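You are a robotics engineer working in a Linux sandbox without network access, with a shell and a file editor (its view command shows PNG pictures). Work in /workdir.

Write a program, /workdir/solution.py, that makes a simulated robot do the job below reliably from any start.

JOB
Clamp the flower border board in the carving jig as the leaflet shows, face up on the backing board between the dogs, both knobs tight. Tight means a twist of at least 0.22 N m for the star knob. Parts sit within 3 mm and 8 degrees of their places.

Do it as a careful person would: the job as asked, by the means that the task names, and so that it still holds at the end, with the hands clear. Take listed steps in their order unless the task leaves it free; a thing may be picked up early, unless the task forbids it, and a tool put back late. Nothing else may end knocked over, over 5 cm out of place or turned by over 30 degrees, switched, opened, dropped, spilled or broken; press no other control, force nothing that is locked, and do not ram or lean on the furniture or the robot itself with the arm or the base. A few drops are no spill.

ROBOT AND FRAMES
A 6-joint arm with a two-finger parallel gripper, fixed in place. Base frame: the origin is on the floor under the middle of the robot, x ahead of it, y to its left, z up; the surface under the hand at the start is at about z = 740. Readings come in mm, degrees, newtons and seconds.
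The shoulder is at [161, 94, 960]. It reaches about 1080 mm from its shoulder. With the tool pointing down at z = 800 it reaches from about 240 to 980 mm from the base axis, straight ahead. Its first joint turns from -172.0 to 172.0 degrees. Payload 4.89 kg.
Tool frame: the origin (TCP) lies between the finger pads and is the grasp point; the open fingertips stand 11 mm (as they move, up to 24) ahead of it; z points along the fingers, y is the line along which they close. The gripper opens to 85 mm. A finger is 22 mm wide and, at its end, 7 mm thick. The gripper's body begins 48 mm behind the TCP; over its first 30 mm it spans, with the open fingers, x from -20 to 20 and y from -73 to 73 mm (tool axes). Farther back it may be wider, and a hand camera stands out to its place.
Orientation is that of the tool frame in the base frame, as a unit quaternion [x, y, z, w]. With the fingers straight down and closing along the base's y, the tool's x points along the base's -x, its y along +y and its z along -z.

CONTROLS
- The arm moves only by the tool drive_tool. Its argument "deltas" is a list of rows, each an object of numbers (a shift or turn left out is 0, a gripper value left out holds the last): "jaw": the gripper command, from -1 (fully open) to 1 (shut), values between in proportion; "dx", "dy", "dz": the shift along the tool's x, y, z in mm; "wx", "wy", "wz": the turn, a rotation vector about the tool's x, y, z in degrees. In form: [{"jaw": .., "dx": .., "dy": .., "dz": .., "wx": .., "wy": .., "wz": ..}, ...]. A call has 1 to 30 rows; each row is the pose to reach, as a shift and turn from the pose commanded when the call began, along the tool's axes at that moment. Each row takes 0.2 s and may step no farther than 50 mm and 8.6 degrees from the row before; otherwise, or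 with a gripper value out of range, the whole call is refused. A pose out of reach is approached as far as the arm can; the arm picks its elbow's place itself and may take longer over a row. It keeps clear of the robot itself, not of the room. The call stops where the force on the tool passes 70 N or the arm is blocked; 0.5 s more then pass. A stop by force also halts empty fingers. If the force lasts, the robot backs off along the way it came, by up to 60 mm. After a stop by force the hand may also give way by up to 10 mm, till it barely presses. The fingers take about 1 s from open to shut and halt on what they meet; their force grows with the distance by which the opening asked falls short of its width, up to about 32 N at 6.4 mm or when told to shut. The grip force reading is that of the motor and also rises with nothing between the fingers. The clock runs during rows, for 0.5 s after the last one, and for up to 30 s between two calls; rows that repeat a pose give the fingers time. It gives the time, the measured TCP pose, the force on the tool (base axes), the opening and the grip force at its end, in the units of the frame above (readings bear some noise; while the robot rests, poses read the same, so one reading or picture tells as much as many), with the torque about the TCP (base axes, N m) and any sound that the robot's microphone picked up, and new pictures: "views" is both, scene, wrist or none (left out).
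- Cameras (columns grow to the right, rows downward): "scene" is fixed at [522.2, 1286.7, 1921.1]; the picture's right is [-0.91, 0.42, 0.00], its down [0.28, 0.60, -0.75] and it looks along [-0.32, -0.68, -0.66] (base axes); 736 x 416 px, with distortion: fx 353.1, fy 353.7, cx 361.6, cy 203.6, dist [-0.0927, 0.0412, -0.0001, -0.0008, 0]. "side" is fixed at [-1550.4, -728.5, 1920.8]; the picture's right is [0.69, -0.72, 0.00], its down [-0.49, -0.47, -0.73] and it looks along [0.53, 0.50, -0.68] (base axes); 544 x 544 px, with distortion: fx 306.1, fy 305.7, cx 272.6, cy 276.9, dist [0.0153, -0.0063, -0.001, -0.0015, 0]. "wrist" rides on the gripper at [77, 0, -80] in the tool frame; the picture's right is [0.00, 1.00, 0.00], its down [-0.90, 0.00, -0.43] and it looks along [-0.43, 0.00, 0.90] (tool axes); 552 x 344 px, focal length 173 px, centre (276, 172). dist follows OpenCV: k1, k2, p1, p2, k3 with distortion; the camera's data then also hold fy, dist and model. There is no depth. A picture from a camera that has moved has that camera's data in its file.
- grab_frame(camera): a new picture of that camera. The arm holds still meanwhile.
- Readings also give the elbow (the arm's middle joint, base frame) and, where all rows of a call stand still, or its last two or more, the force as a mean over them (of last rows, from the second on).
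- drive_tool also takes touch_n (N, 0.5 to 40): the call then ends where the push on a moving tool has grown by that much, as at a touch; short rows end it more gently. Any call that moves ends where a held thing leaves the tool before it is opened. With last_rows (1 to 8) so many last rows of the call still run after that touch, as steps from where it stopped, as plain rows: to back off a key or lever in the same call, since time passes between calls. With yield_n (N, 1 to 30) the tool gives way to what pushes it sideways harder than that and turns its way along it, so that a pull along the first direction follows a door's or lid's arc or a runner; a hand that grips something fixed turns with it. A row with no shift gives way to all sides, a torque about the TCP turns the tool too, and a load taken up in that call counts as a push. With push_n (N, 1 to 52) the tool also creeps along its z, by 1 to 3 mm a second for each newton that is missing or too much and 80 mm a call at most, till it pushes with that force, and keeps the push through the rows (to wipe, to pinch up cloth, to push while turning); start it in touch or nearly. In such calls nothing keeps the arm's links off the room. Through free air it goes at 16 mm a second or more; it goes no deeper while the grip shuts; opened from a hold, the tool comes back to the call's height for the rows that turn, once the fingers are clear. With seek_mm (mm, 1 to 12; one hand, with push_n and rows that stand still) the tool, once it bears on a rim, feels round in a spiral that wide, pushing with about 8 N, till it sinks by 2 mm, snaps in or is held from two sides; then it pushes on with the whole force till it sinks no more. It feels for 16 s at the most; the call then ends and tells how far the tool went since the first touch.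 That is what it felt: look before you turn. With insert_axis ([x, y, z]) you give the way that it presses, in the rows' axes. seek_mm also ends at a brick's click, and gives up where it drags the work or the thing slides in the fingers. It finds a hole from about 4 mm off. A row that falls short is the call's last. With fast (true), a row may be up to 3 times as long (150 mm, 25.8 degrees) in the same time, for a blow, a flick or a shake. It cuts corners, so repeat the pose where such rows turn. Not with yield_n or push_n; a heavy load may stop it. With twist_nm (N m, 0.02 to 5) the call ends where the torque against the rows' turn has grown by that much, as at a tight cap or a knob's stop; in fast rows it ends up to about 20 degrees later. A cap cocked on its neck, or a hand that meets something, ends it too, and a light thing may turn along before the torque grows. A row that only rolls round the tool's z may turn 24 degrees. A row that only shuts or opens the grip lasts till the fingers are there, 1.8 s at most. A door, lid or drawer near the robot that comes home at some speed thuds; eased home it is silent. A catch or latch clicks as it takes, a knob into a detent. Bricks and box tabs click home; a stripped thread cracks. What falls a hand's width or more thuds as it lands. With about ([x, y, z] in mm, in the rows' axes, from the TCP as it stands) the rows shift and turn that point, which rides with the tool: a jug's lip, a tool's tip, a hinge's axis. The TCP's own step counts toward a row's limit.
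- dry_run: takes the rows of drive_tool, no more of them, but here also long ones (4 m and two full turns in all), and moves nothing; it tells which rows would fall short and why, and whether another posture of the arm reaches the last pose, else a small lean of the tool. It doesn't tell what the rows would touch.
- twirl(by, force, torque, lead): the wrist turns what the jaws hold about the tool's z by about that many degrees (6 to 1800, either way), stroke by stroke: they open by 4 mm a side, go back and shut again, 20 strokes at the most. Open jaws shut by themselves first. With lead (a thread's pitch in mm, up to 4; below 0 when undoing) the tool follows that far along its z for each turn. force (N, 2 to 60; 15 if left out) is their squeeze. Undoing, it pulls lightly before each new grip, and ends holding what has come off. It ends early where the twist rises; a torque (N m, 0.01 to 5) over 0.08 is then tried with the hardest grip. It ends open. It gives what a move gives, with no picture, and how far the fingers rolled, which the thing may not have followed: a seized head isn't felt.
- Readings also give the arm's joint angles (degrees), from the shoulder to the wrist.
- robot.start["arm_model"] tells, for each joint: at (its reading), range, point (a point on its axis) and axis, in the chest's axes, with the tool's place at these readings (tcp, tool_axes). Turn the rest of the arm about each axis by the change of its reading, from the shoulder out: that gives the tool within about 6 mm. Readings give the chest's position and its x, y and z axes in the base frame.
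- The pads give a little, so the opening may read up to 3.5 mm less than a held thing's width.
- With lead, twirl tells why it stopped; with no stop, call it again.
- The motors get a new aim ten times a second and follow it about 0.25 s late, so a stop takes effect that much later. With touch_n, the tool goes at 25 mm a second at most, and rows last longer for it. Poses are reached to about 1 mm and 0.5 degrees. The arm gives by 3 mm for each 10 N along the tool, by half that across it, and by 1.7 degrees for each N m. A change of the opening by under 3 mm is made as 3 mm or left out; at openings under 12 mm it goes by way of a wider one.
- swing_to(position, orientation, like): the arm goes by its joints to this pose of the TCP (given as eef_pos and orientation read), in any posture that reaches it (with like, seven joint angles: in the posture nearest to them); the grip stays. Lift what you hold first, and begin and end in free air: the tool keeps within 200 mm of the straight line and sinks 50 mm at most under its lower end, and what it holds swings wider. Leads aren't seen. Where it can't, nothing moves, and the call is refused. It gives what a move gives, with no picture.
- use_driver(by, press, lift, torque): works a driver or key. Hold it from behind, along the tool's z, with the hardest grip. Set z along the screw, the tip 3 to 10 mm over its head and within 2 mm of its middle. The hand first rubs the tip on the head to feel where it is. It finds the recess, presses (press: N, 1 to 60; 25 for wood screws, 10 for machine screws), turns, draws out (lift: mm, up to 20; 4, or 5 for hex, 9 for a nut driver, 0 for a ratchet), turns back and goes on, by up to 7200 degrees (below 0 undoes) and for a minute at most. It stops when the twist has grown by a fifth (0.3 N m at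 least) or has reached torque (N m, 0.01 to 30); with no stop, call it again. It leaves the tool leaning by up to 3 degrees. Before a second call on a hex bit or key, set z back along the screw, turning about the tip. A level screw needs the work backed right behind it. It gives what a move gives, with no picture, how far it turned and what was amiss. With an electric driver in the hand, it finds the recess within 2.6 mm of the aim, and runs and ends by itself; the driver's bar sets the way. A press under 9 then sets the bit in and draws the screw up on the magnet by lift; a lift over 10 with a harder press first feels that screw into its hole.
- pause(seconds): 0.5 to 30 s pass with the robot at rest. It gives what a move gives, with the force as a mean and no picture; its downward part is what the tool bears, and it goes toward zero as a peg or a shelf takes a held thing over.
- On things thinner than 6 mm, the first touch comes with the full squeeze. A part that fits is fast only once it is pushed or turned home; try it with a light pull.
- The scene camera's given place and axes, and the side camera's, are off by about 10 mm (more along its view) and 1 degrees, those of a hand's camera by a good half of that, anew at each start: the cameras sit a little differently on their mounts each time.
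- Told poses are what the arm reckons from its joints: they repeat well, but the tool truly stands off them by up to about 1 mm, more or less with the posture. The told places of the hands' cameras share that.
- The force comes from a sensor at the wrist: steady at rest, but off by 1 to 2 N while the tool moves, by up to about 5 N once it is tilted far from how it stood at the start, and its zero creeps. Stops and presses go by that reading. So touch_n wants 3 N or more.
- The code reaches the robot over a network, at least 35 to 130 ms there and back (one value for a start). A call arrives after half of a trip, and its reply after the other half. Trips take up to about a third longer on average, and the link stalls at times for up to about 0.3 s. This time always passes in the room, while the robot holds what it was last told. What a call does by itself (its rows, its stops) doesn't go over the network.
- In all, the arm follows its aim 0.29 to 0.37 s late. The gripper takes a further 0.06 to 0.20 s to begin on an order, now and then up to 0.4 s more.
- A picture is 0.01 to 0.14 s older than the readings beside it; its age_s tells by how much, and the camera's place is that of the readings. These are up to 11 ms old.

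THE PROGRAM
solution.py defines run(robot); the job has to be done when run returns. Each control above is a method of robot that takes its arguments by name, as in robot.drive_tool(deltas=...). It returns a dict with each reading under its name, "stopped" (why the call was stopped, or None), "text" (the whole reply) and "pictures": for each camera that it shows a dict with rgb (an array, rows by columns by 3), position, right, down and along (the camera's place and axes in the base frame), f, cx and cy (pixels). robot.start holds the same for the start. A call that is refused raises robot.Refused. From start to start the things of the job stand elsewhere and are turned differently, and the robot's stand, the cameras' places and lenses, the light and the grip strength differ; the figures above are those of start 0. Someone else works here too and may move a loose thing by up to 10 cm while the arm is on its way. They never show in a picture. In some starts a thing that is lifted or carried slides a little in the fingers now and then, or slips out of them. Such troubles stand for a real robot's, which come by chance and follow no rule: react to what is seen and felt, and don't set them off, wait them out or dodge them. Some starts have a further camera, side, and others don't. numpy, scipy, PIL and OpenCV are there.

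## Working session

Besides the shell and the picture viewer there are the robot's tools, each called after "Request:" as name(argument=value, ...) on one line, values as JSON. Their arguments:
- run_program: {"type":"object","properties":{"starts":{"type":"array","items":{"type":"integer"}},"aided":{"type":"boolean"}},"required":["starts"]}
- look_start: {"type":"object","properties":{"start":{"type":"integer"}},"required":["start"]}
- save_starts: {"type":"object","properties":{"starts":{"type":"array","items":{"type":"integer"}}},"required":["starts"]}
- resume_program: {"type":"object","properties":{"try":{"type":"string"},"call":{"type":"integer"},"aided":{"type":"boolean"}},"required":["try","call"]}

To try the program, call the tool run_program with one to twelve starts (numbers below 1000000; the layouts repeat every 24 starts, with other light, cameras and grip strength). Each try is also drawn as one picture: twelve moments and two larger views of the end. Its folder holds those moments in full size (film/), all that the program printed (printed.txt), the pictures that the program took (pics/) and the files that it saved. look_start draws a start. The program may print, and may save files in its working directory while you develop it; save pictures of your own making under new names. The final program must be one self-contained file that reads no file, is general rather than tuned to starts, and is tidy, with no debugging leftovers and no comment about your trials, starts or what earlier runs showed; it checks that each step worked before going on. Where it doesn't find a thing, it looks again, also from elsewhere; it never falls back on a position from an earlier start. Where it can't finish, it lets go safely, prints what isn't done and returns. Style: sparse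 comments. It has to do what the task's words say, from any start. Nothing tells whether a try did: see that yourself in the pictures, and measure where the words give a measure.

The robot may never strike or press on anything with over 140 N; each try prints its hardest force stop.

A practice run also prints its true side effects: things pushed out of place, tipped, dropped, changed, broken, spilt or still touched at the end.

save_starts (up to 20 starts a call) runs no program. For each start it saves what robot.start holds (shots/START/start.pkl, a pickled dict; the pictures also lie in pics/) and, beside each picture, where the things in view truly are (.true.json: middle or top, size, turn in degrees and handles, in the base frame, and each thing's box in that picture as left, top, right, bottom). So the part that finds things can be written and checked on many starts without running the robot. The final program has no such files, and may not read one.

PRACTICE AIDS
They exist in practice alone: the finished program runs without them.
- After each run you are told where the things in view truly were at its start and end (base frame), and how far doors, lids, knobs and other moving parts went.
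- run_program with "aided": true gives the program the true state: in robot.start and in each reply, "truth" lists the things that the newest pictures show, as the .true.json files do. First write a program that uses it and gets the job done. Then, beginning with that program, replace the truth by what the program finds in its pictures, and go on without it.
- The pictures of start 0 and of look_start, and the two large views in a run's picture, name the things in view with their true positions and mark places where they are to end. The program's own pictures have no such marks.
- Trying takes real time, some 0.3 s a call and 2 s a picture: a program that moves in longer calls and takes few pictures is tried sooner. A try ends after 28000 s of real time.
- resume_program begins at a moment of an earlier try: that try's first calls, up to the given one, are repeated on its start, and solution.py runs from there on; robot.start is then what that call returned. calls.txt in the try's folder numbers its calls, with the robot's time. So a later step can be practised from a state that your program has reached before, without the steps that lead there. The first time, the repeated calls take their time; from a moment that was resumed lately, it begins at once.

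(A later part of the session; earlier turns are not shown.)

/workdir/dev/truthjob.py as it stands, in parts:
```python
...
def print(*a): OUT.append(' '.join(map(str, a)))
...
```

```bash
cd /workdir && cat src/c_arm.py src/d_model.py
```

```text
# ---------------------------------------------------------------- the arm

ROW_KEYS = ("dx", "dy", "dz", "wx", "wy", "wz")


class Kinematics:
    JOINTS = [0, 1, 3, 4, 5, 6]

    def __init__(self, start):
        model = start["arm_model"]
        self.at, self.limits, self.points, self.axes = (
            np.array(model[key], float)[self.JOINTS] for key in ("at", "range", "point", "axis"))
        self.axes /= np.linalg.norm(self.axes, axis=1, keepdims=True)
        self.chest = Pose(np.array(start["chest position"], float), np.array(start["chest axes"], float).T)
        self.tool = Pose(np.array(model["tcp"], float), Rotation.from_matrix(np.array(model["tool_axes"]).T).as_matrix())

    def forward(self, angles):
        pose, points, axes = self.chest, [], []
        for R, point, axis in zip(turn(self.axes * (angles - self.at)[:, None]), self.points, self.axes):
            points.append(pose(point))
            axes.append(pose.R @ axis)
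            pose = pose @ Pose(point - R @ point, R)
        return pose @ self.tool, np.array(points), np.array(axes)

    def solve(self, target):
        """Joint angles for a tool pose in the start's posture, or None if it is not well in reach."""
        angles = self.at.copy()
        swing = wrap(heading(target.p) - heading(self.chest(self.tool.p)))
        angles[[0, 5]] += swing, swing - wrap(heading(target.R[:, 1]) - heading(self.tool.R[:, 1]))
        for _ in range(25):
            pose, points, axes = self.forward(angles)
            error = np.r_[(target.p - pose.p) / 300, Rotation.from_matrix(target.R @ pose.R.T).as_rotvec()]
            if abs(error).max() < 1e-3:
                angles[5] = wrap(angles[5])
                inside = (angles > self.limits[:, 0] + 6) & (angles < self.limits[:, 1] - 6)
                return angles if inside.all() and angles[2] > 30 and 35 < angles[4] < 145 else None
            jacobian = np.c_[np.cross(axes, pose.p - points) / 300, axes].T
            step = np.degrees(np.linalg.solve(jacobian.T @ jacobian + 1e-4 * np.eye(6), jacobian.T @ error))
            angles += step * min(1, 25 / abs(step).max())
            angles[2] = max(angles[2], 10)
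        return None


class Arm:
    """Moves the tool, given in the jig frame, and keeps the last readings."""

    def __init__(self, robot):
        self.robot = robot
        self.reply = robot.start
        self.kinematics = Kinematics(robot.start)
        self.frame = flat_pose(0, 0, 0)
        self.mount = np.zeros(6)

    @property
    def told_tool(self):
        return Pose(np.array(self.reply["eef_pos"], float), Rotation.from_quat(self.reply["orientation"]).as_matrix())

    @property
    def tool(self):
        return self.frame.inverse() @ self.told_tool

    @property
    def opening(self):
        return float(self.reply["gripper_width"])

    @property
    def angles(self):
        return np.array(self.reply["joint angles"], float)[Kinematics.JOINTS]

    def solve(self, pose):
        return self.kinematics.solve(self.frame @ pose)

    def drive(self, rows, opening=None, **options):
        deltas = [dict(zip(ROW_KEYS, map(float, row))) for row in rows]
        if opening is not None:
            deltas = [dict(row, jaw=float(np.clip(1 - opening / 42.5, -1, 1))) for row in deltas]
        self.reply = self.robot.drive_tool(deltas=deltas, **options)
        return self.reply["stopped"]

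    def move(self, target, step=35.0, opening=None, **options):
        """Go straight to a pose, turning the way that the wrist allows. Returns why it stopped short."""
        goal = self.solve(target)
        while True:
            start = self.tool
            spin = wrap(heading(target.R[:, 1]) - heading(start.R[:, 1]))
            if goal is not None:
                change = goal - self.angles
                spin += 360 * round((change[0] - change[5] - spin) / 360)
            lean = Rotation.from_matrix(start.R.T @ yawed(-spin) @ target.R).as_rotvec(degrees=True)
            count = int(np.ceil(max(np.linalg.norm(target.p - start.p) / step,
                                    (abs(spin) + np.linalg.norm(lean)) / 7.5, 1)))
            rows = []
            for share in np.arange(1, min(count, 22) + 1) / count:
                axes = yawed(spin * share) @ start.R @ turn(lean * share)
                rows.append(np.r_[start.R.T @ (target.p - start.p) * share,
                                  Rotation.from_matrix(start.R.T @ axes).as_rotvec(degrees=True)])
            stopped = self.drive(rows + rows[-1:], opening, **options)
            if stopped or count <= 22:
                return stopped

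    def rise(self, height, step=35.0):
        tool = self.tool
        return self.move(tool.shifted(UP * (height - tool.p[2])), step) if tool.p[2] < height - 2 else None

    def travel(self, target, height, opening=None):
        """Go to a pose with the TCP at least at the given height on the way across."""
        above = target.shifted(UP * max(height - target.p[2], 0))
        return (self.rise(height) or self.move(above, opening=opening)
                or (self.move(target) if above.p[2] > target.p[2] + 1 else None))

    def set_jaws(self, opening):
        return self.drive([np.zeros(6)], opening)

    def pause(self, seconds=0.5):
        self.reply = self.robot.pause(seconds=seconds)
        return self.reply

    def look(self):
        picture = self.robot.grab_frame(camera="wrist")["pictures"]["wrist"]
        return View(picture, self.told_tool, self.opening).place(self.frame, self.mount)


# ---------------------------------------------------------------- things and grasps

@dataclass
class Block:
    """A box, or a cylinder along its z, that the hand has to keep off."""
    pose: Pose
    half: tuple
    round: bool = False

    def distance(self, points):
        local = self.pose.inverse()(points)
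        if self.round:
            local = np.stack([np.hypot(local[..., 0], local[..., 1]), 0 * local[..., 0], local[..., 2]], -1)
        outside = abs(local) - self.half
        return np.linalg.norm(np.maximum(outside, 0), axis=-1) + np.minimum(outside.max(-1), 0)

    def hides(self, eye, points):
        start, ends = self.pose.inverse()(eye), self.pose.inverse()(points)
        rays = np.where(abs(ends - start) < 1e-6, 1e-6, ends - start)
        half = np.array(self.half) - 0.7
        low, high = (-half - start) / rays, (half - start) / rays
        enter, leave = np.minimum(low, high).max(-1), np.maximum(low, high).min(-1)
        return (enter < leave) & (enter < 1) & (leave > 0)


def block(x0, x1, y0, y1, z0, z1):
    return Block(flat_pose((x0 + x1) / 2, (y0 + y1) / 2, (z0 + z1) / 2),
                 (abs(x1 - x0) / 2, abs(y1 - y0) / 2, (z1 - z0) / 2))


FIXTURE = [block(-2000, 300, -450, 330, BENCH - 60, BENCH),
           block(-PLATE[0], PLATE[0], -PLATE[1], PLATE[1], BENCH - 20, 0),
           block(RACK_X - 18, RACK_X + 18, RACK_Y - 108, RACK_Y + 108, BENCH - 20, 0)]
for end in (-1, 1):
    FIXTURE += [block(end * 134, end * 158, -21, 21, -5, 36),
                block(end * 134, end * 158, 15, 21, 30, 42), block(end * 134, end * 158, -21, -15, 30, 42),
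                Block(flat_pose(end * STUD_X, 0, STUD_TOP / 2), (4, 4, STUD_TOP / 2), True)]


def disc(radius, z, x=0.0, y=0.0, count=24):
    angles = np.linspace(0, 2 * np.pi, count, endpoint=False)
    return np.c_[x + radius * np.cos(angles), y + radius * np.sin(angles), np.full(count, float(z))]


def slab(length, width, height):
    return [corners(-length / 2, length / 2, -width / 2, width / 2, -height / 2, height / 2)]


def star():
    pieces = [np.r_[disc(9, -11), disc(9, -2)], np.r_[disc(16, -2), disc(16, 11)]]
    for angle in np.radians(np.arange(30, 360, 60)):
        x, y = 14.5 * np.cos(angle), 14.5 * np.sin(angle)
        pieces.append(np.r_[disc(5, -2, x, y, 12), disc(5, 11, x, y, 12)])
    return pieces


@dataclass(eq=False)
class Kind:
    """A kind of part: its frame is in its middle, with z up as it sits in the jig."""
    name: str
    half: tuple
    pieces: list
    colour: tuple
    width: float
    tip_height: float
    round: bool = False


DOG = Kind("bench dog", (12, 12, 25), [np.r_[disc(12, -5), disc(12, 22), disc(9.5, 25)], np.r_[disc(7, -25), disc(7, -5)]],
           (0.38, -0.03, -0.1), 24, 27, True)
BACKING = Kind("pale backing board", (110, 28, 8), slab(220, 56, 16), (0.18, 0.06, 0.83), 56, 3)
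FLOWER = Kind("flower border board", (110, 28, 10), slab(220, 56, 20), (0.62, 0.19, 0.1), 56, 3)
BAR = Kind("clamp bar", (30, 14, 8), slab(60, 28, 16), (0.55, 0.32, 0.42), 28, 3)
KNOB = Kind("star knob", (20, 20, 11), star(), (0.03, -0.19, -0.38), 34.4, 7, True)


@dataclass(eq=False)
class Part:
    kind: Kind
    pose: Pose

    @property
    def block(self):
        return Block(self.pose, self.kind.half, self.kind.round)

    @property
    def bottom(self):
        return min(self.pose(piece)[:, 2].min() for piece in self.kind.pieces)


def shell(x0, x1, y0, y1, z0, z1, step):
    axes = [np.linspace(a, b, int(np.ceil(abs(b - a) / step)) + 1) for a, b in ((x0, x1), (y0, y1), (z0, z1))]
    points = np.stack(np.meshgrid(*axes, indexing="ij"), -1)
    outer = np.ones(points.shape[:3], bool)
    outer[1:-1, 1:-1, 1:-1] = False
    return points[outer]


def hand_points(opening):
    """Points on the gripper, the wrist and the camera, in the tool frame."""
    half, tip = opening / 2, fingertip(opening)
    finger = np.r_[shell(-11, 11, half, half + 7.5, tip - 38, tip, 5.5),
                   shell(-8, 8, half + 7, half + 14, tip - 45, tip - 12, 6),
                   shell(-15, 15, half, half + 34, tip - 62, tip - 42, 8),
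                   shell(-20, 20, 0, 58 + 0.18 * opening, -80, -48, 10)]
    body = [disc(42 if z > -150 else 50, z) for z in range(-75, -300, -15)]
    return np.concatenate([finger, finger * [1, -1, 1], *body, shell(45, 102, -28, 28, -115, -66, 9)])


def clearance(points, blocks):
    return min(float(each.distance(points).min()) for each in blocks)
```

```bash
cd /workdir && cat dev/truthjob.py dev/tr.py
```

```text
import pickle, time
OUT = []
def print(*a): OUT.append(' '.join(map(str, a)))
class Rec:
    def __init__(s, robot):
        s.robot = robot; s.start = robot.start; s.Refused = robot.Refused; s.truth = robot.start.get('truth'); s.last = None
    def __getattr__(s, k):
        f = getattr(s.robot, k)
        def g(**kw):
            r = f(**kw)
            if k == 'grab_frame': s.truth = r.get('truth'); s.pic = r['pictures'][kw['camera']]
            ex = [l[:170] for l in r['text'].split('\n') if not l.startswith(('t:','eef','orien','ft_','gripper_w','grasp_f','joint','elbow','chest','mean f','taken')) and 'changed by as much' not in l]
            if ex: print('      >', k, r.get('t'), ex)
            return r
        return g

def run(robot):
    log = []
    try: job(Rec(robot), log)
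    finally: pickle.dump(log, open('log.pkl', 'wb')); open('out.txt', 'w').write('\n'.join(OUT) + '\n')

def job(robot, log):
    arm = Arm(robot)
    kinds = {k.name: k for k in (DOG, BACKING, FLOWER, BAR, KNOB)}
    def look(tag, **kw):
        v = arm.look()
        log.append(dict(tag=tag, pic=robot.pic, tool=(arm.told_tool.p, arm.told_tool.R), opening=arm.opening, truth=robot.truth, frame=(arm.frame.p, arm.frame.R), mount=arm.mount, t=arm.reply['t'], **kw))
        return v
    def parts():
        out = []
        for t in robot.truth:
            if t['name'] in kinds:
                p = Part(kinds[t['name']], arm.frame.inverse() @ flat_pose(*t['centre'], t['yaw'])); p.tilt = t['tilt']; out.append(p)
        return out
    def near(kind, p):
        c = [q for q in parts() if q.kind is kind]
        return min(c, key=lambda q: np.linalg.norm(q.pose.p - p)) if c else None
    views = [View(p, arm.told_tool if n == 'wrist' else None) for n, p in robot.start['pictures'].items()]
    arm.frame = ranked_guesses(views)[0]
    print('stop', arm.travel(Pose(np.array([0, 0, 270.]), hand_axes(-90, -10)), 270))
    v = look('first'); m = match_holes(v)
    arm.frame = arm.frame @ m
    sight = []
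    for x, y, z, yaw, tilt in ((0, -40, 150, -90, 0), (0, 0, 125, 0, 0), (0, 0, 125, 70, 0), (0, -30, 125, -90, 28), (0, 0, 125, 180, 0), (0, 20, 170, -90, -25)):
        arm.move(Pose(np.array([x, y, z], float), hand_axes(yaw, tilt)))
        v = look('cal'); sight.append((v, hole_rims(v)))
        arm.frame, arm.mount, rms = calibrate(sight, arm.frame, arm.mount)
    print('cal', [len(r) for _, r in sight], arm.frame.p.round(1), round(heading(arm.frame.R[:, 0]), 2), arm.mount.round(2), round(rms, 2))
    known = {}
    def survey():
        out = []
        for x, y, z in ((40, 20, 230), (-250, 20, 230)):
            arm.travel(Pose(np.array([x, y, z], float), hand_axes(-90, -15)), 130, 85); look('survey')
            out += [p for p in parts() if all(np.linalg.norm(p.pose.p - q.pose.p) > 3 for q in out)]
        return out
    world = survey()
    print('dogs', [p.pose.p.round(1).tolist() for p in world if p.kind is DOG])
    def plan(part, goals):
        k = part.kind; yaw0 = heading(part.pose.R[:, 0]); best = None
        others = FIXTURE + [p.block for p in world if p is not part]
        cloud = hand_points(k.width + 16)
        yaws = {DOG: range(0, 360, 30), KNOB: range(30, 390, 60)}.get(k, (0, 180))
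        for tilt in (0, -12, -20, -28, 15):
            for dy in yaws:
                R = hand_axes(yaw0 + dy, tilt)
                g = np.r_[part.pose.p[:2], part.pose.p[2] - k.half[2] + k.tip_height + 10 * np.cos(np.radians(tilt)) + 11 * abs(np.sin(np.radians(tilt)))]
                tool = Pose(g - R[:, 2] * (fingertip(k.width) - 10), R)
                if arm.solve(tool) is None or arm.solve(tool.shifted(UP * (115 - tool.p[2]))) is None: continue
                c = clearance(tool(cloud), others)
                if c < 1.5: continue
                for goal in goals:
                    t2 = goal @ part.pose.inverse() @ tool
                    if arm.solve(t2.shifted(UP * 60)) is None or clearance(t2(hand_points(k.width + 10)), others) < 1.5: continue
                    cost = abs(wrap(yaw0 + dy + 90)) + 0.5 * abs(wrap(heading(t2.R[:, 1]) - heading(R[:, 1])))
                    if best is None or cost < best[0]: best = cost, tool, goal, tilt
            if best: return best
    def hand(part, nominal, tag):
        look(tag, kind=part.kind.name, nominal=(nominal.p, nominal.R)); q = near(part.kind, (arm.tool @ nominal).p)
        if q is None: print('   ', tag, 'not seen'); return None
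        d = (arm.tool.inverse() @ q.pose).p - nominal.p
        if np.linalg.norm(d) > 1.6 or q.tilt > 1: print('   SLID', tag, arm.reply['t'], d.round(1), 'tilt', q.tilt, 'at', q.pose.p.round(), 'w', arm.opening)
        return d
    jobs = [(DOG, flat_pose(x, y, 5)) for x, y in ((-65, 41), (65, 41), (-65, -41), (65, -41))]
    jobs += [(BACKING, flat_pose(0, 0, 8, 180)), (FLOWER, flat_pose(0, 0, 26, 180))] + [(BAR, flat_pose(x, 0, 44)) for x in (118, -118)] + [(KNOB, flat_pose(x, 0, 70)) for x in (118, -118)]
    done = []
    for kind, goal in jobs:
        for attempt in range(4):
            c = [p for p in world if p.kind is kind and p.tilt < 5 and all(np.linalg.norm(p.pose.p - d) > 5 for d in done)]
            if not c: print('NONE LEFT', kind.name); break
            part = max(c, key=lambda p: p.pose.p[1])
            goals = [goal.nudged([0, 0, 0, 0, 0, a]) for a in {DOG: range(0, 360, 30), KNOB: range(0, 360, 60), FLOWER: (0,)}.get(kind, (0, 180))]
            t0 = time.process_time(); pl = plan(part, goals)
            if pl is None: print('NO PLAN', kind.name, part.pose.p); break
            _, tool, g, tilt = pl
            print(kind.name, part.pose.p.round(), 'tilt', tilt, 't', arm.reply['t'], 'plan %.1f' % (time.process_time() - t0))
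            arm.travel(tool.shifted(UP * (110 - tool.p[2])), 110, kind.width + 16); look('hover', kind=kind.name)
            q = near(kind, part.pose.p)
            if q is None or np.linalg.norm(q.pose.p - part.pose.p) > 2:
                print('   MOVED', q and (q.pose.p - part.pose.p).round(), q and wrap(heading(q.pose.R[:, 0]) - heading(part.pose.R[:, 0]))); world = survey(); continue
            arm.move(tool.shifted(UP * 30)); look('low', kind=kind.name)
            q = near(kind, part.pose.p)
            if q is None or np.linalg.norm(q.pose.p - part.pose.p) > 2:
                print('   MOVED LATE', q and (q.pose.p - part.pose.p).round()); world = survey(); continue
            arm.move(tool, 5, touch_n=8); arm.set_jaws(0)
            if abs(arm.opening - kind.width) > 2.5: print('   BAD GRIP', arm.opening); arm.set_jaws(kind.width + 16); world = survey(); continue
            nominal = arm.tool.inverse() @ part.pose; nominal.p[1] = 0
            hand(part, nominal, 'grip')
            high = arm.tool.p[2] + 80 - part.bottom
            stop = arm.move(arm.tool.shifted(UP * 25), 8) or arm.rise(high); d = hand(part, nominal, 'lifted')
            t2 = g @ nominal.inverse()
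            if not stop: stop = arm.travel(t2.shifted(UP * (high - t2.p[2])), high); d = hand(part, nominal, 'over')
            if stop or d is None or np.linalg.norm(d) > 25:
                print('   LOST', stop); arm.pause(1); look('lost'); old = world; world = survey()
                print('   now', [(p.kind.name, p.pose.p.round().tolist(), p.tilt) for p in world if all(np.linalg.norm(p.pose.p - o.pose.p) > 3 for o in old)]); continue
            if np.linalg.norm(d) > 1.6: nominal = nominal.shifted(d * [1, 0, 1]); t2 = g @ nominal.inverse()
            entry = {DOG: 20, BACKING: 30, FLOWER: 14, BAR: 31, KNOB: 8}[kind]
            stop = arm.move(t2.shifted(UP * (entry + 6)), 15); hand(part, nominal, 'near')
            arm.move(t2.shifted(-UP * 6), 4, touch_n=6); left = arm.tool.p[2] - t2.p[2]
            if left > 2.5:
                arm.drive([np.zeros(6)] * 3, push_n=10, seek_mm=4, insert_axis=(arm.tool.R.T @ -UP).tolist())
            print('    left %.1f -> %.1f' % (left, arm.tool.p[2] - t2.p[2]))
            arm.set_jaws(kind.width + 10); arm.rise(125); look('placed', kind=kind.name)
            q = near(kind, g.p); err = q.pose.p - g.p if q else np.ones(3) * 99
            if np.linalg.norm(err) > 1.8: print('   PLACED OFF', err.round(1), q and q.tilt)
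            if np.linalg.norm(err) > 5: world = survey(); continue
            part.pose = q.pose; done.append(g.p); break
    survey()
import json,pickle,numpy as np,os
from scipy.spatial.transform import Rotation as Rot
def rz(a): return Rot.from_euler('z', a, degrees=True).as_matrix()
def start(s):
    d=pickle.load(open(f'/workdir/shots/{s}/start.pkl','rb'));th={}
    for c in ('scene','wrist','side'):
        f=f'/workdir/shots/{s}/pics/000_{c}.true.json'
        if os.path.exists(f):
            for t in json.load(open(f))['things']: th[(t['name'],tuple(t['centre']))]=t
    T=list(th.values());dogs=[t for t in T if t['name']=='bench dog']
    yaw=dogs[0]['yaw'];J=rz(yaw);o=np.mean([t['centre'] for t in dogs],0)+J@[-218,10,-5]
    return d,T,o,yaw
```

```bash
cd /workdir && cat dev/base.py dev/m.py dev/ov.py dev/col.py dev/fm.py | head -150; ls runs/012_start1 runs/012_start1/pics | head -40; cat runs/012_start1/out.txt | cut -c1-200 | head -60
```

```text
import numpy as np, cv2, pickle, json
from scipy.spatial.transform import Rotation as Rot

def rz(a):
    return Rot.from_euler('z', a, degrees=True).as_matrix()
DOWN = np.diag([-1.0, 1.0, -1.0])

class Arm:
    def __init__(s, robot):
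        s.robot = robot; s.r = robot.start; s.log = []
    @property
    def p(s): return np.array(s.r['eef_pos'], float)
    @property
    def R(s): return Rot.from_quat(s.r['orientation']).as_matrix()
    def move(s, p, R=None, jaw=None, step=40, astep=8, hold=1, **kw):
        p = np.array(p, float)
        while True:
            p0, R0 = s.p, s.R
            R1 = R0 if R is None else R
            d = R0.T @ (p - p0); w = Rot.from_matrix(R0.T @ R1).as_rotvec(degrees=True)
            n = int(max(1, np.ceil(np.linalg.norm(d) / step), np.ceil(np.linalg.norm(w) / astep)))
            m = min(n, 30 - hold)
            fr = [(i + 1) / n for i in range(m)]
            fr += [fr[-1]] * hold
            rows = [dict(zip(('dx', 'dy', 'dz', 'wx', 'wy', 'wz'), [float(x) for x in np.r_[d * f, w * f]])) for f in fr]
            if jaw is not None:
                for r in rows: r['jaw'] = jaw
            s.r = s.robot.drive_tool(deltas=rows, **kw)
            if m == n or s.r['stopped']: return s.r
    def shot(s, name=None):
        r = s.robot.grab_frame(camera='wrist')
        pic = r['pictures']['wrist']
        s.log.append(dict(name=name, pic=pic, p=s.p, R=s.R, truth=r.get('truth'), width=s.r['gripper_width']))
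        return pic
    def save(s):
        pickle.dump(s.log, open('log.pkl', 'wb'))
from ov import *
def pick(l,U,Vv,ax,val):
    u=76+(1599-U+.5)/4-.5;v=40+(799-Vv+.5)/4-.5
    cc,C=cam(l,x);d=C@np.array([(u-276)/172.6,(v-172)/172.6,1]);cc=(cc-c)@Jj;d=d@Jj
    return (cc+d*(val-cc[ax])/d[ax]).round(1)
A,B=V[14],V[15]
for n,l,U,W,ax,val in [('plate corner',A,686,602,2,0),('plate corner',B,1300,620,2,0),('screw',A,846,488,2,0),('screw',B,1061,497,2,0),
 ('stud foot',A,924,316,2,0),('stud foot',B,871,315,2,0),('stud top',A,946,8,1,0),('stud top',B,883,8,1,0),('thread start',A,935,165,1,0),('stud l',A,928,40,1,0),('stud r',A,961,40,1,0),
 ('heel',A,745,353,2,0),('heel',A,860,353,2,0),('heel',B,960,357,2,0),('heel',B,1076,357,2,0),('heel back',B,921,283,2,0),
 ('cheek top',A,747,149,1,21),('cheek top',A,867,150,1,21),('cheek low',A,750,181,1,21),('far cheek',A,759,124,1,-21),('cheek top',B,1103,160,1,21),
 ('plate foot',A,694,765,2,-25),('rack corner',A,249,708,2,0),('rack screw',A,143,638,2,0),('rack far',A,663,197,2,0)]:
    print(n,pick(l,U,W,ax,val))
segs=box(-170,170,-90,90,-25,0)
for s in(-1,1):
    segs+=box(s*145,s*169,-21,21,0,36)+box(s*145,s*169,15,21,36,43)+box(s*145,s*169,-21,-15,36,43)+[circ(s*130,0,z,4) for z in (0,76)]+[circ(s*148,t*68,0,4) for t in(-1,1)]
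segs+=box(217.5-17,217.5+17,-10-108,-10+108,-25,0)+[circ(217.5,-10+y,z,12) for y in(-81,-27,27,81) for z in (0,31)]
cv2.imwrite('v/a.png',np.vstack([show(V[0],segs,(26,20,526,230),3.2),show(V[4],segs,(26,20,526,230),3.2)]))
from ba0 import *
x,c,Jj=pickle.load(open('dev/cal12.pkl','rb'))
V=[l for l in L if l['name']=='jig']
def box(x0,x1,y0,y1,z0,z1):
    P=np.array([[a,b,d] for a in(x0,x1) for b in(y0,y1) for d in(z0,z1)],float)
    return [P[[i,j]] for i in range(8) for j in range(i) if bin(i^j).count('1')==1]
def circ(cx,cy,z,r,n=32):
    t=np.linspace(0,2*np.pi,n);return np.c_[cx+r*np.cos(t),cy+r*np.sin(t),z+0*t]
def show(l,segs,crop,k):
    x0,y0,x1,y1=crop
    im=cv2.resize((255*(l['pic']['rgb'][y0:y1,x0:x1,::-1]/255.)**.7).astype(np.uint8),None,fx=k,fy=k,interpolation=cv2.INTER_CUBIC)
    for s in segs:
        u=(proj(l,c+s@Jj.T,x,172.6)-[x0,y0]+.5)*k-.5
        cv2.polylines(im,[(u*16).astype(np.int32)],False,(255,255,0),1,cv2.LINE_AA,4)
    return cv2.rotate(im,cv2.ROTATE_180)
if __name__=='__main__':
    segs=box(-175,175,-90,90,-24,0)
    a=show(V[14],[],(76,40,476,240),4);b=show(V[15],[],(76,40,476,240),4)
    cv2.imwrite('v/a.png',np.vstack([a,b]))
from tr import *
import cv2
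out={}
for s in range(24):
    d,T,o,yaw=start(s);p=d['pictures']['wrist'];C=np.array([p['right'],p['down'],p['along']]).T;J=rz(yaw)
    im=p['rgb'].astype(float)
    def col(P):
        q=(np.atleast_2d(P)-p['position'])@C;u=np.round(q[:,:2]/q[:,2:]*p['f']+[p['cx'],p['cy']]).astype(int)
        u=u[(u[:,0]>0)&(u[:,0]<552)&(u[:,1]>0)&(u[:,1]<200)]
        return np.median(im[u[:,1],u[:,0]],0) if len(u)>5 else None
    g=lambda a,b,z:np.array([[x,y,z] for x in np.linspace(-a,a,7) for y in np.linspace(-b,b,7)])
    tab=col(o+(g(150,120,-26)+[-300,150,0])@J.T)
    row={'plate':col(o+g(100,30,0)@J.T)}
    for t in T:
        if t['name'] in('pale backing board','flower border board','clamp bar','star knob'):
            z=t['size'];c=col(t['centre']+g(z[0]*.3,z[1]*.25,z[2]/2)@rz(t['yaw']).T)
            if c is not None: row[t['name'][:5]]=c
    f=lambda c:np.array([np.log(c[0]/c[1]),np.log(c[1]/c[2]),np.log(c.mean())])
    print(s,tab,f(tab).round(2),' '.join(f'{k}{(f(v)-f(tab)).round(2)}' for k,v in row.items() if v is not None))
from ov import *
def tip(w): return 11+0.925*(np.sqrt(57.15**2-(w/2-4.9)**2)-43.04)
ims=[]
for l in [V[7]]+[l for l in L if l['name']=='jaw'][::1][:3]:
    w=l['width'];t=tip(w);segs=[]
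    for s in(-1,1):
        segs+=box(-11,11,s*w/2,s*(w/2+7.5),t-38,t)+box(-14,14,s*(w/2+4),s*(w/2+28),t-50,t-28)
    segs+=box(-20,20,-30,30,-60,-48)
    im=cv2.resize((255*(l['pic']['rgb'][170:,96:456,::-1]/255.)**.6).astype(np.uint8),None,fx=2.4,fy=2.4,interpolation=cv2.INTER_CUBIC)
    for s in segs:
        u=(proj(l,l['p']+s@l['R'].T,x,172.6)-[96,170]+.5)*2.4-.5
        cv2.polylines(im,[(u*16).astype(np.int32)],False,(255,255,0),1,cv2.LINE_AA,4)
    ims.append(im)
cv2.imwrite('v/a.png',np.vstack([np.hstack(ims[:2]),np.hstack(ims[2:])]))
M=pickle.load(open('runs/007_start12/log.pkl','rb'))+pickle.load(open('runs/006_start12/log.pkl','rb'))
print([(i,m['name'][:5]) for i,m in enumerate(M)])
runs/012_start1:
calls.txt
film
film.png
log.pkl
out.txt
pics
printed.txt
solution.py

runs/012_start1/pics:
000_scene.json
000_scene.png
000_side.json
000_side.png
000_wrist.json
000_wrist.png
003_wrist.json
003_wrist.png
005_wrist.json
005_wrist.png
008_wrist.json
008_wrist.png
010_wrist.json
010_wrist.png
014_wrist.json
014_wrist.png
017_wrist.json
017_wrist.png
019_wrist.json
019_wrist.png
022_wrist.json
022_wrist.png
024_wrist.json
024_wrist.png
027_wrist.json
027_wrist.png
029_wrist.json
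029_wrist.png
033_wrist.json
stop None
cal [8, 8, 8, 6, 8, 8] [ 696.9 -158.   766.1] 45.14 [-0.48  0.7  -2.83  0.05  0.05 -0.13] 0.09
dogs [[217.3, 70.8, 4.9], [217.2, 17.0, 4.9], [216.4, -37.4, 4.9], [216.2, -91.1, 4.9]]
bench dog [217.  71.   5.] tilt 0 t 45.0 plan 0.6
      > drive_tool 68.1 ['the tool went since the first touch: [-0.1, 0.0, -18.6]', 'stopped in row 3: it sank and bears again, or is held from two sides; the commanded pose is now the measured one']
    left 18.5 -> 0.0
bench dog [217.  17.   5.] tilt 0 t 70.8 plan 0.6
      > drive_tool 92.6 ['the tool went since the first touch: [-0.1, 0.2, -18.7]', 'stopped in row 3: it sank and bears again, or is held from two sides; the commanded pose is now the measured one']
    left 18.6 -> -0.3
bench dog [216. -37.   5.] tilt 0 t 95.5 plan 0.5
      > drive_tool 120.1 ['the tool went since the first touch: [-1.2, -0.3, 0.1]', 'stopped in row 3: it sank and bears again, or is held from two sides; the commanded pose is now the measured one']
    left 18.0 -> -0.1
   PLACED OFF [-2.2  0.7 -0.1] 0
bench dog [216. -91.   5.] tilt 0 t 122.8 plan 0.4
      > drive_tool 144.6 ['the tool went since the first touch: [-0.5, 0.0, -18.9]', 'stopped in row 3: it sank and bears again, or is held from two sides; the commanded pose is now the measured one']
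    left 18.6 -> -0.4
pale backing board [127. 146. -18.] tilt 0 t 147.5 plan 0.0
   MOVED LATE [-42.  28.   0.]
pale backing board [ 85. 174. -18.] tilt 0 t 160.9 plan 0.0
    left -0.1 -> -0.1
flower border board [-217.  123.  -16.] tilt 0 t 183.8 plan 0.0
    left -0.4 -> -0.4
clamp bar [-264.  -14.  -18.] tilt 0 t 209.6 plan 0.0
    left -0.2 -> -0.2
   PLACED OFF [-2.  -0.4 -0.1] 0
clamp bar [ -84. -173.  -18.] tilt 0 t 232.4 plan 0.0
    left -0.4 -> -0.4
star knob [-186.  -48.  -15.] tilt 0 t 254.5 plan 0.1
    left 1.9 -> 1.9
star knob [-211. -182.  -15.] tilt 0 t 278.7 plan 0.1
    left 0.0 -> 0.0
```

View /workdir/start0/pics/000_scene.png

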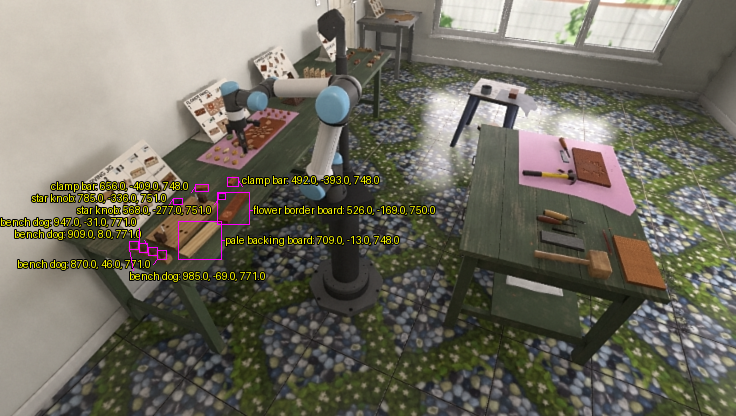

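```bash
cd /workdir && cat > dev/lg.py <<'E'
import pickle,sys,numpy as np,cv2,glob
def load(r): return pickle.load(open(f'/workdir/runs/{r}/log.pkl','rb'))
def sheet(ims,cols,path,k=1,rot=False):
    ims=[cv2.resize(i,None,fx=k,fy=k,interpolation=cv2.INTER_CUBIC) if k!=1 else i for i in ims]
    h=max(i.shape[0] for i in ims);w=max(i.shape[1] for i in ims)
    rows=(len(ims)+cols-1)//cols;out=np.zeros((rows*h,cols*w,3),np.uint8)
    for n,i in enumerate(ims): out[n//cols*h:n//cols*h+i.shape[0],n%cols*w:n%cols*w+i.shape[1]]=i
    cv2.imwrite(path,out[...,::-1])
def lab(im,s):
    im=im.copy();cv2.putText(im,s,(4,14),0,.5,(255,255,0),1);return im
E
cd dev && python -c "
from lg import *
L=load('012_start1')
print([(i,l['tag'],l.get('kind','')[:6]) for i,l in enumerate(L)])
sheet([lab(L[i]['pic']['rgb'],str(i)+L[i]['tag']) for i in (0,7,8,9,10,11,13,14,15)],3,'../v/a.png')
"
```

```text
[(0, 'first', ''), (1, 'cal', ''), (2, 'cal', ''), (3, 'cal', ''), (4, 'cal', ''), (5, 'cal', ''), (6, 'cal', ''), (7, 'survey', ''), (8, 'survey', ''), (9, 'hover', 'bench '), (10, 'low', 'bench '), (11, 'grip', 'bench '), (12, 'lifted', 'bench '), (13, 'over', 'bench '), (14, 'near', 'bench '), (15, 'placed', 'bench '), (16, 'hover', 'bench '), (17, 'low', 'bench '), (18, 'grip', 'bench '), (19, 'lifted', 'bench '), (20, 'over', 'bench '), (21, 'near', 'bench '), (22, 'placed', 'bench '), (23, 'hover', 'bench '), (24, 'low', 'bench '), (25, 'grip', 'bench '), (26, 'lifted', 'bench '), (27, 'over', 'bench '), (28, 'near', 'bench '), (29, 'placed', 'bench '), (30, 'hover', 'bench '), (31, 'low', 'bench '), (32, 'grip', 'bench '), (33, 'lifted', 'bench '), (34, 'over', 'bench '), (35, 'near', 'bench '), (36, 'placed', 'bench '), (37, 'hover', 'pale b'), (38, 'low', 'pale b'), (39, 'survey',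 ''), (40, 'survey', ''), (41, 'hover', 'pale b'), (42, 'low', 'pale b'), (43, 'grip', 'pale b'), (44, 'lifted', 'pale b'), (45, 'over', 'pale b'), (46, 'near', 'pale b'), (47, 'placed', 'pale b'), (48, 'hover', 'flower'), (49, 'low', 'flower'), (50, 'grip', 'flower'), (51, 'lifted', 'flower'), (52, 'over', 'flower'), (53, 'near', 'flower'), (54, 'placed', 'flower'), (55, 'hover', 'clamp '), (56, 'low', 'clamp '), (57, 'grip', 'clamp '), (58, 'lifted', 'clamp '), (59, 'over', 'clamp '), (60, 'near', 'clamp '), (61, 'placed', 'clamp '), (62, 'hover', 'clamp '), (63, 'low', 'clamp '), (64, 'grip', 'clamp '), (65, 'lifted', 'clamp '), (66, 'over', 'clamp '), (67, 'near', 'clamp '), (68, 'placed', 'clamp '), (69, 'hover', 'star k'), (70, 'low', 'star k'), (71, 'grip', 'star k'), (72, 'lifted', 'star k'), (73, 'over', 'star k'), (74, 'near', 'star k'), (75, 'placed', 'star k'), (76, 'hover', 'star k'), (77, 'low', 'star k'), (78, 'grip', 'star k'), (79, 'lifted', 'star k'), (80, 'over', 'star k'), (81, 'near', 'star k'), (82, 'placed', 'star k'), (83, 'survey', ''), (84, 'survey', '')]
```

View /workdir/v/a.png

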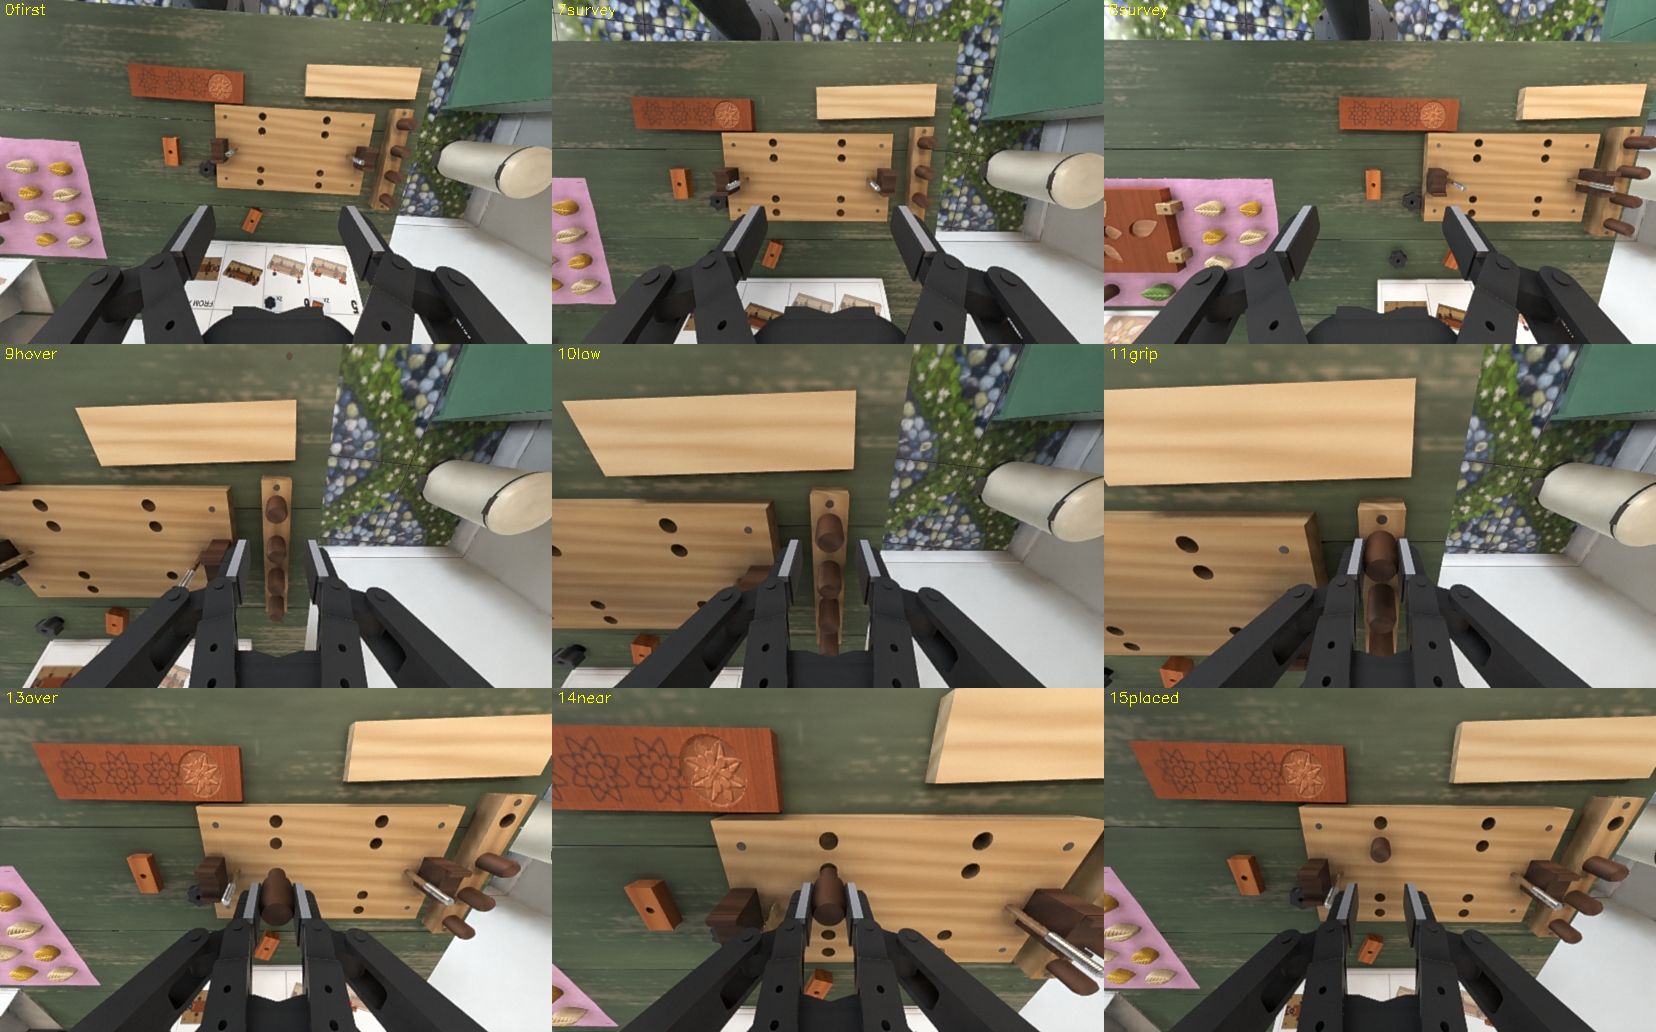

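```bash
cd /workdir/dev && python -c "
from lg import *
L=load('012_start1')
sheet([lab(L[i]['pic']['rgb'],str(i)+L[i]['tag']) for i in (42,44,46,50,53,54,56,58,60,70,72,74)],3,'../v/a.png')
sheet([lab(L[i]['pic']['rgb'],str(i)+L[i]['tag']) for i in (47,61,68,75,82,83)],3,'../v/b.png')
"
```

```text
(no output)
```

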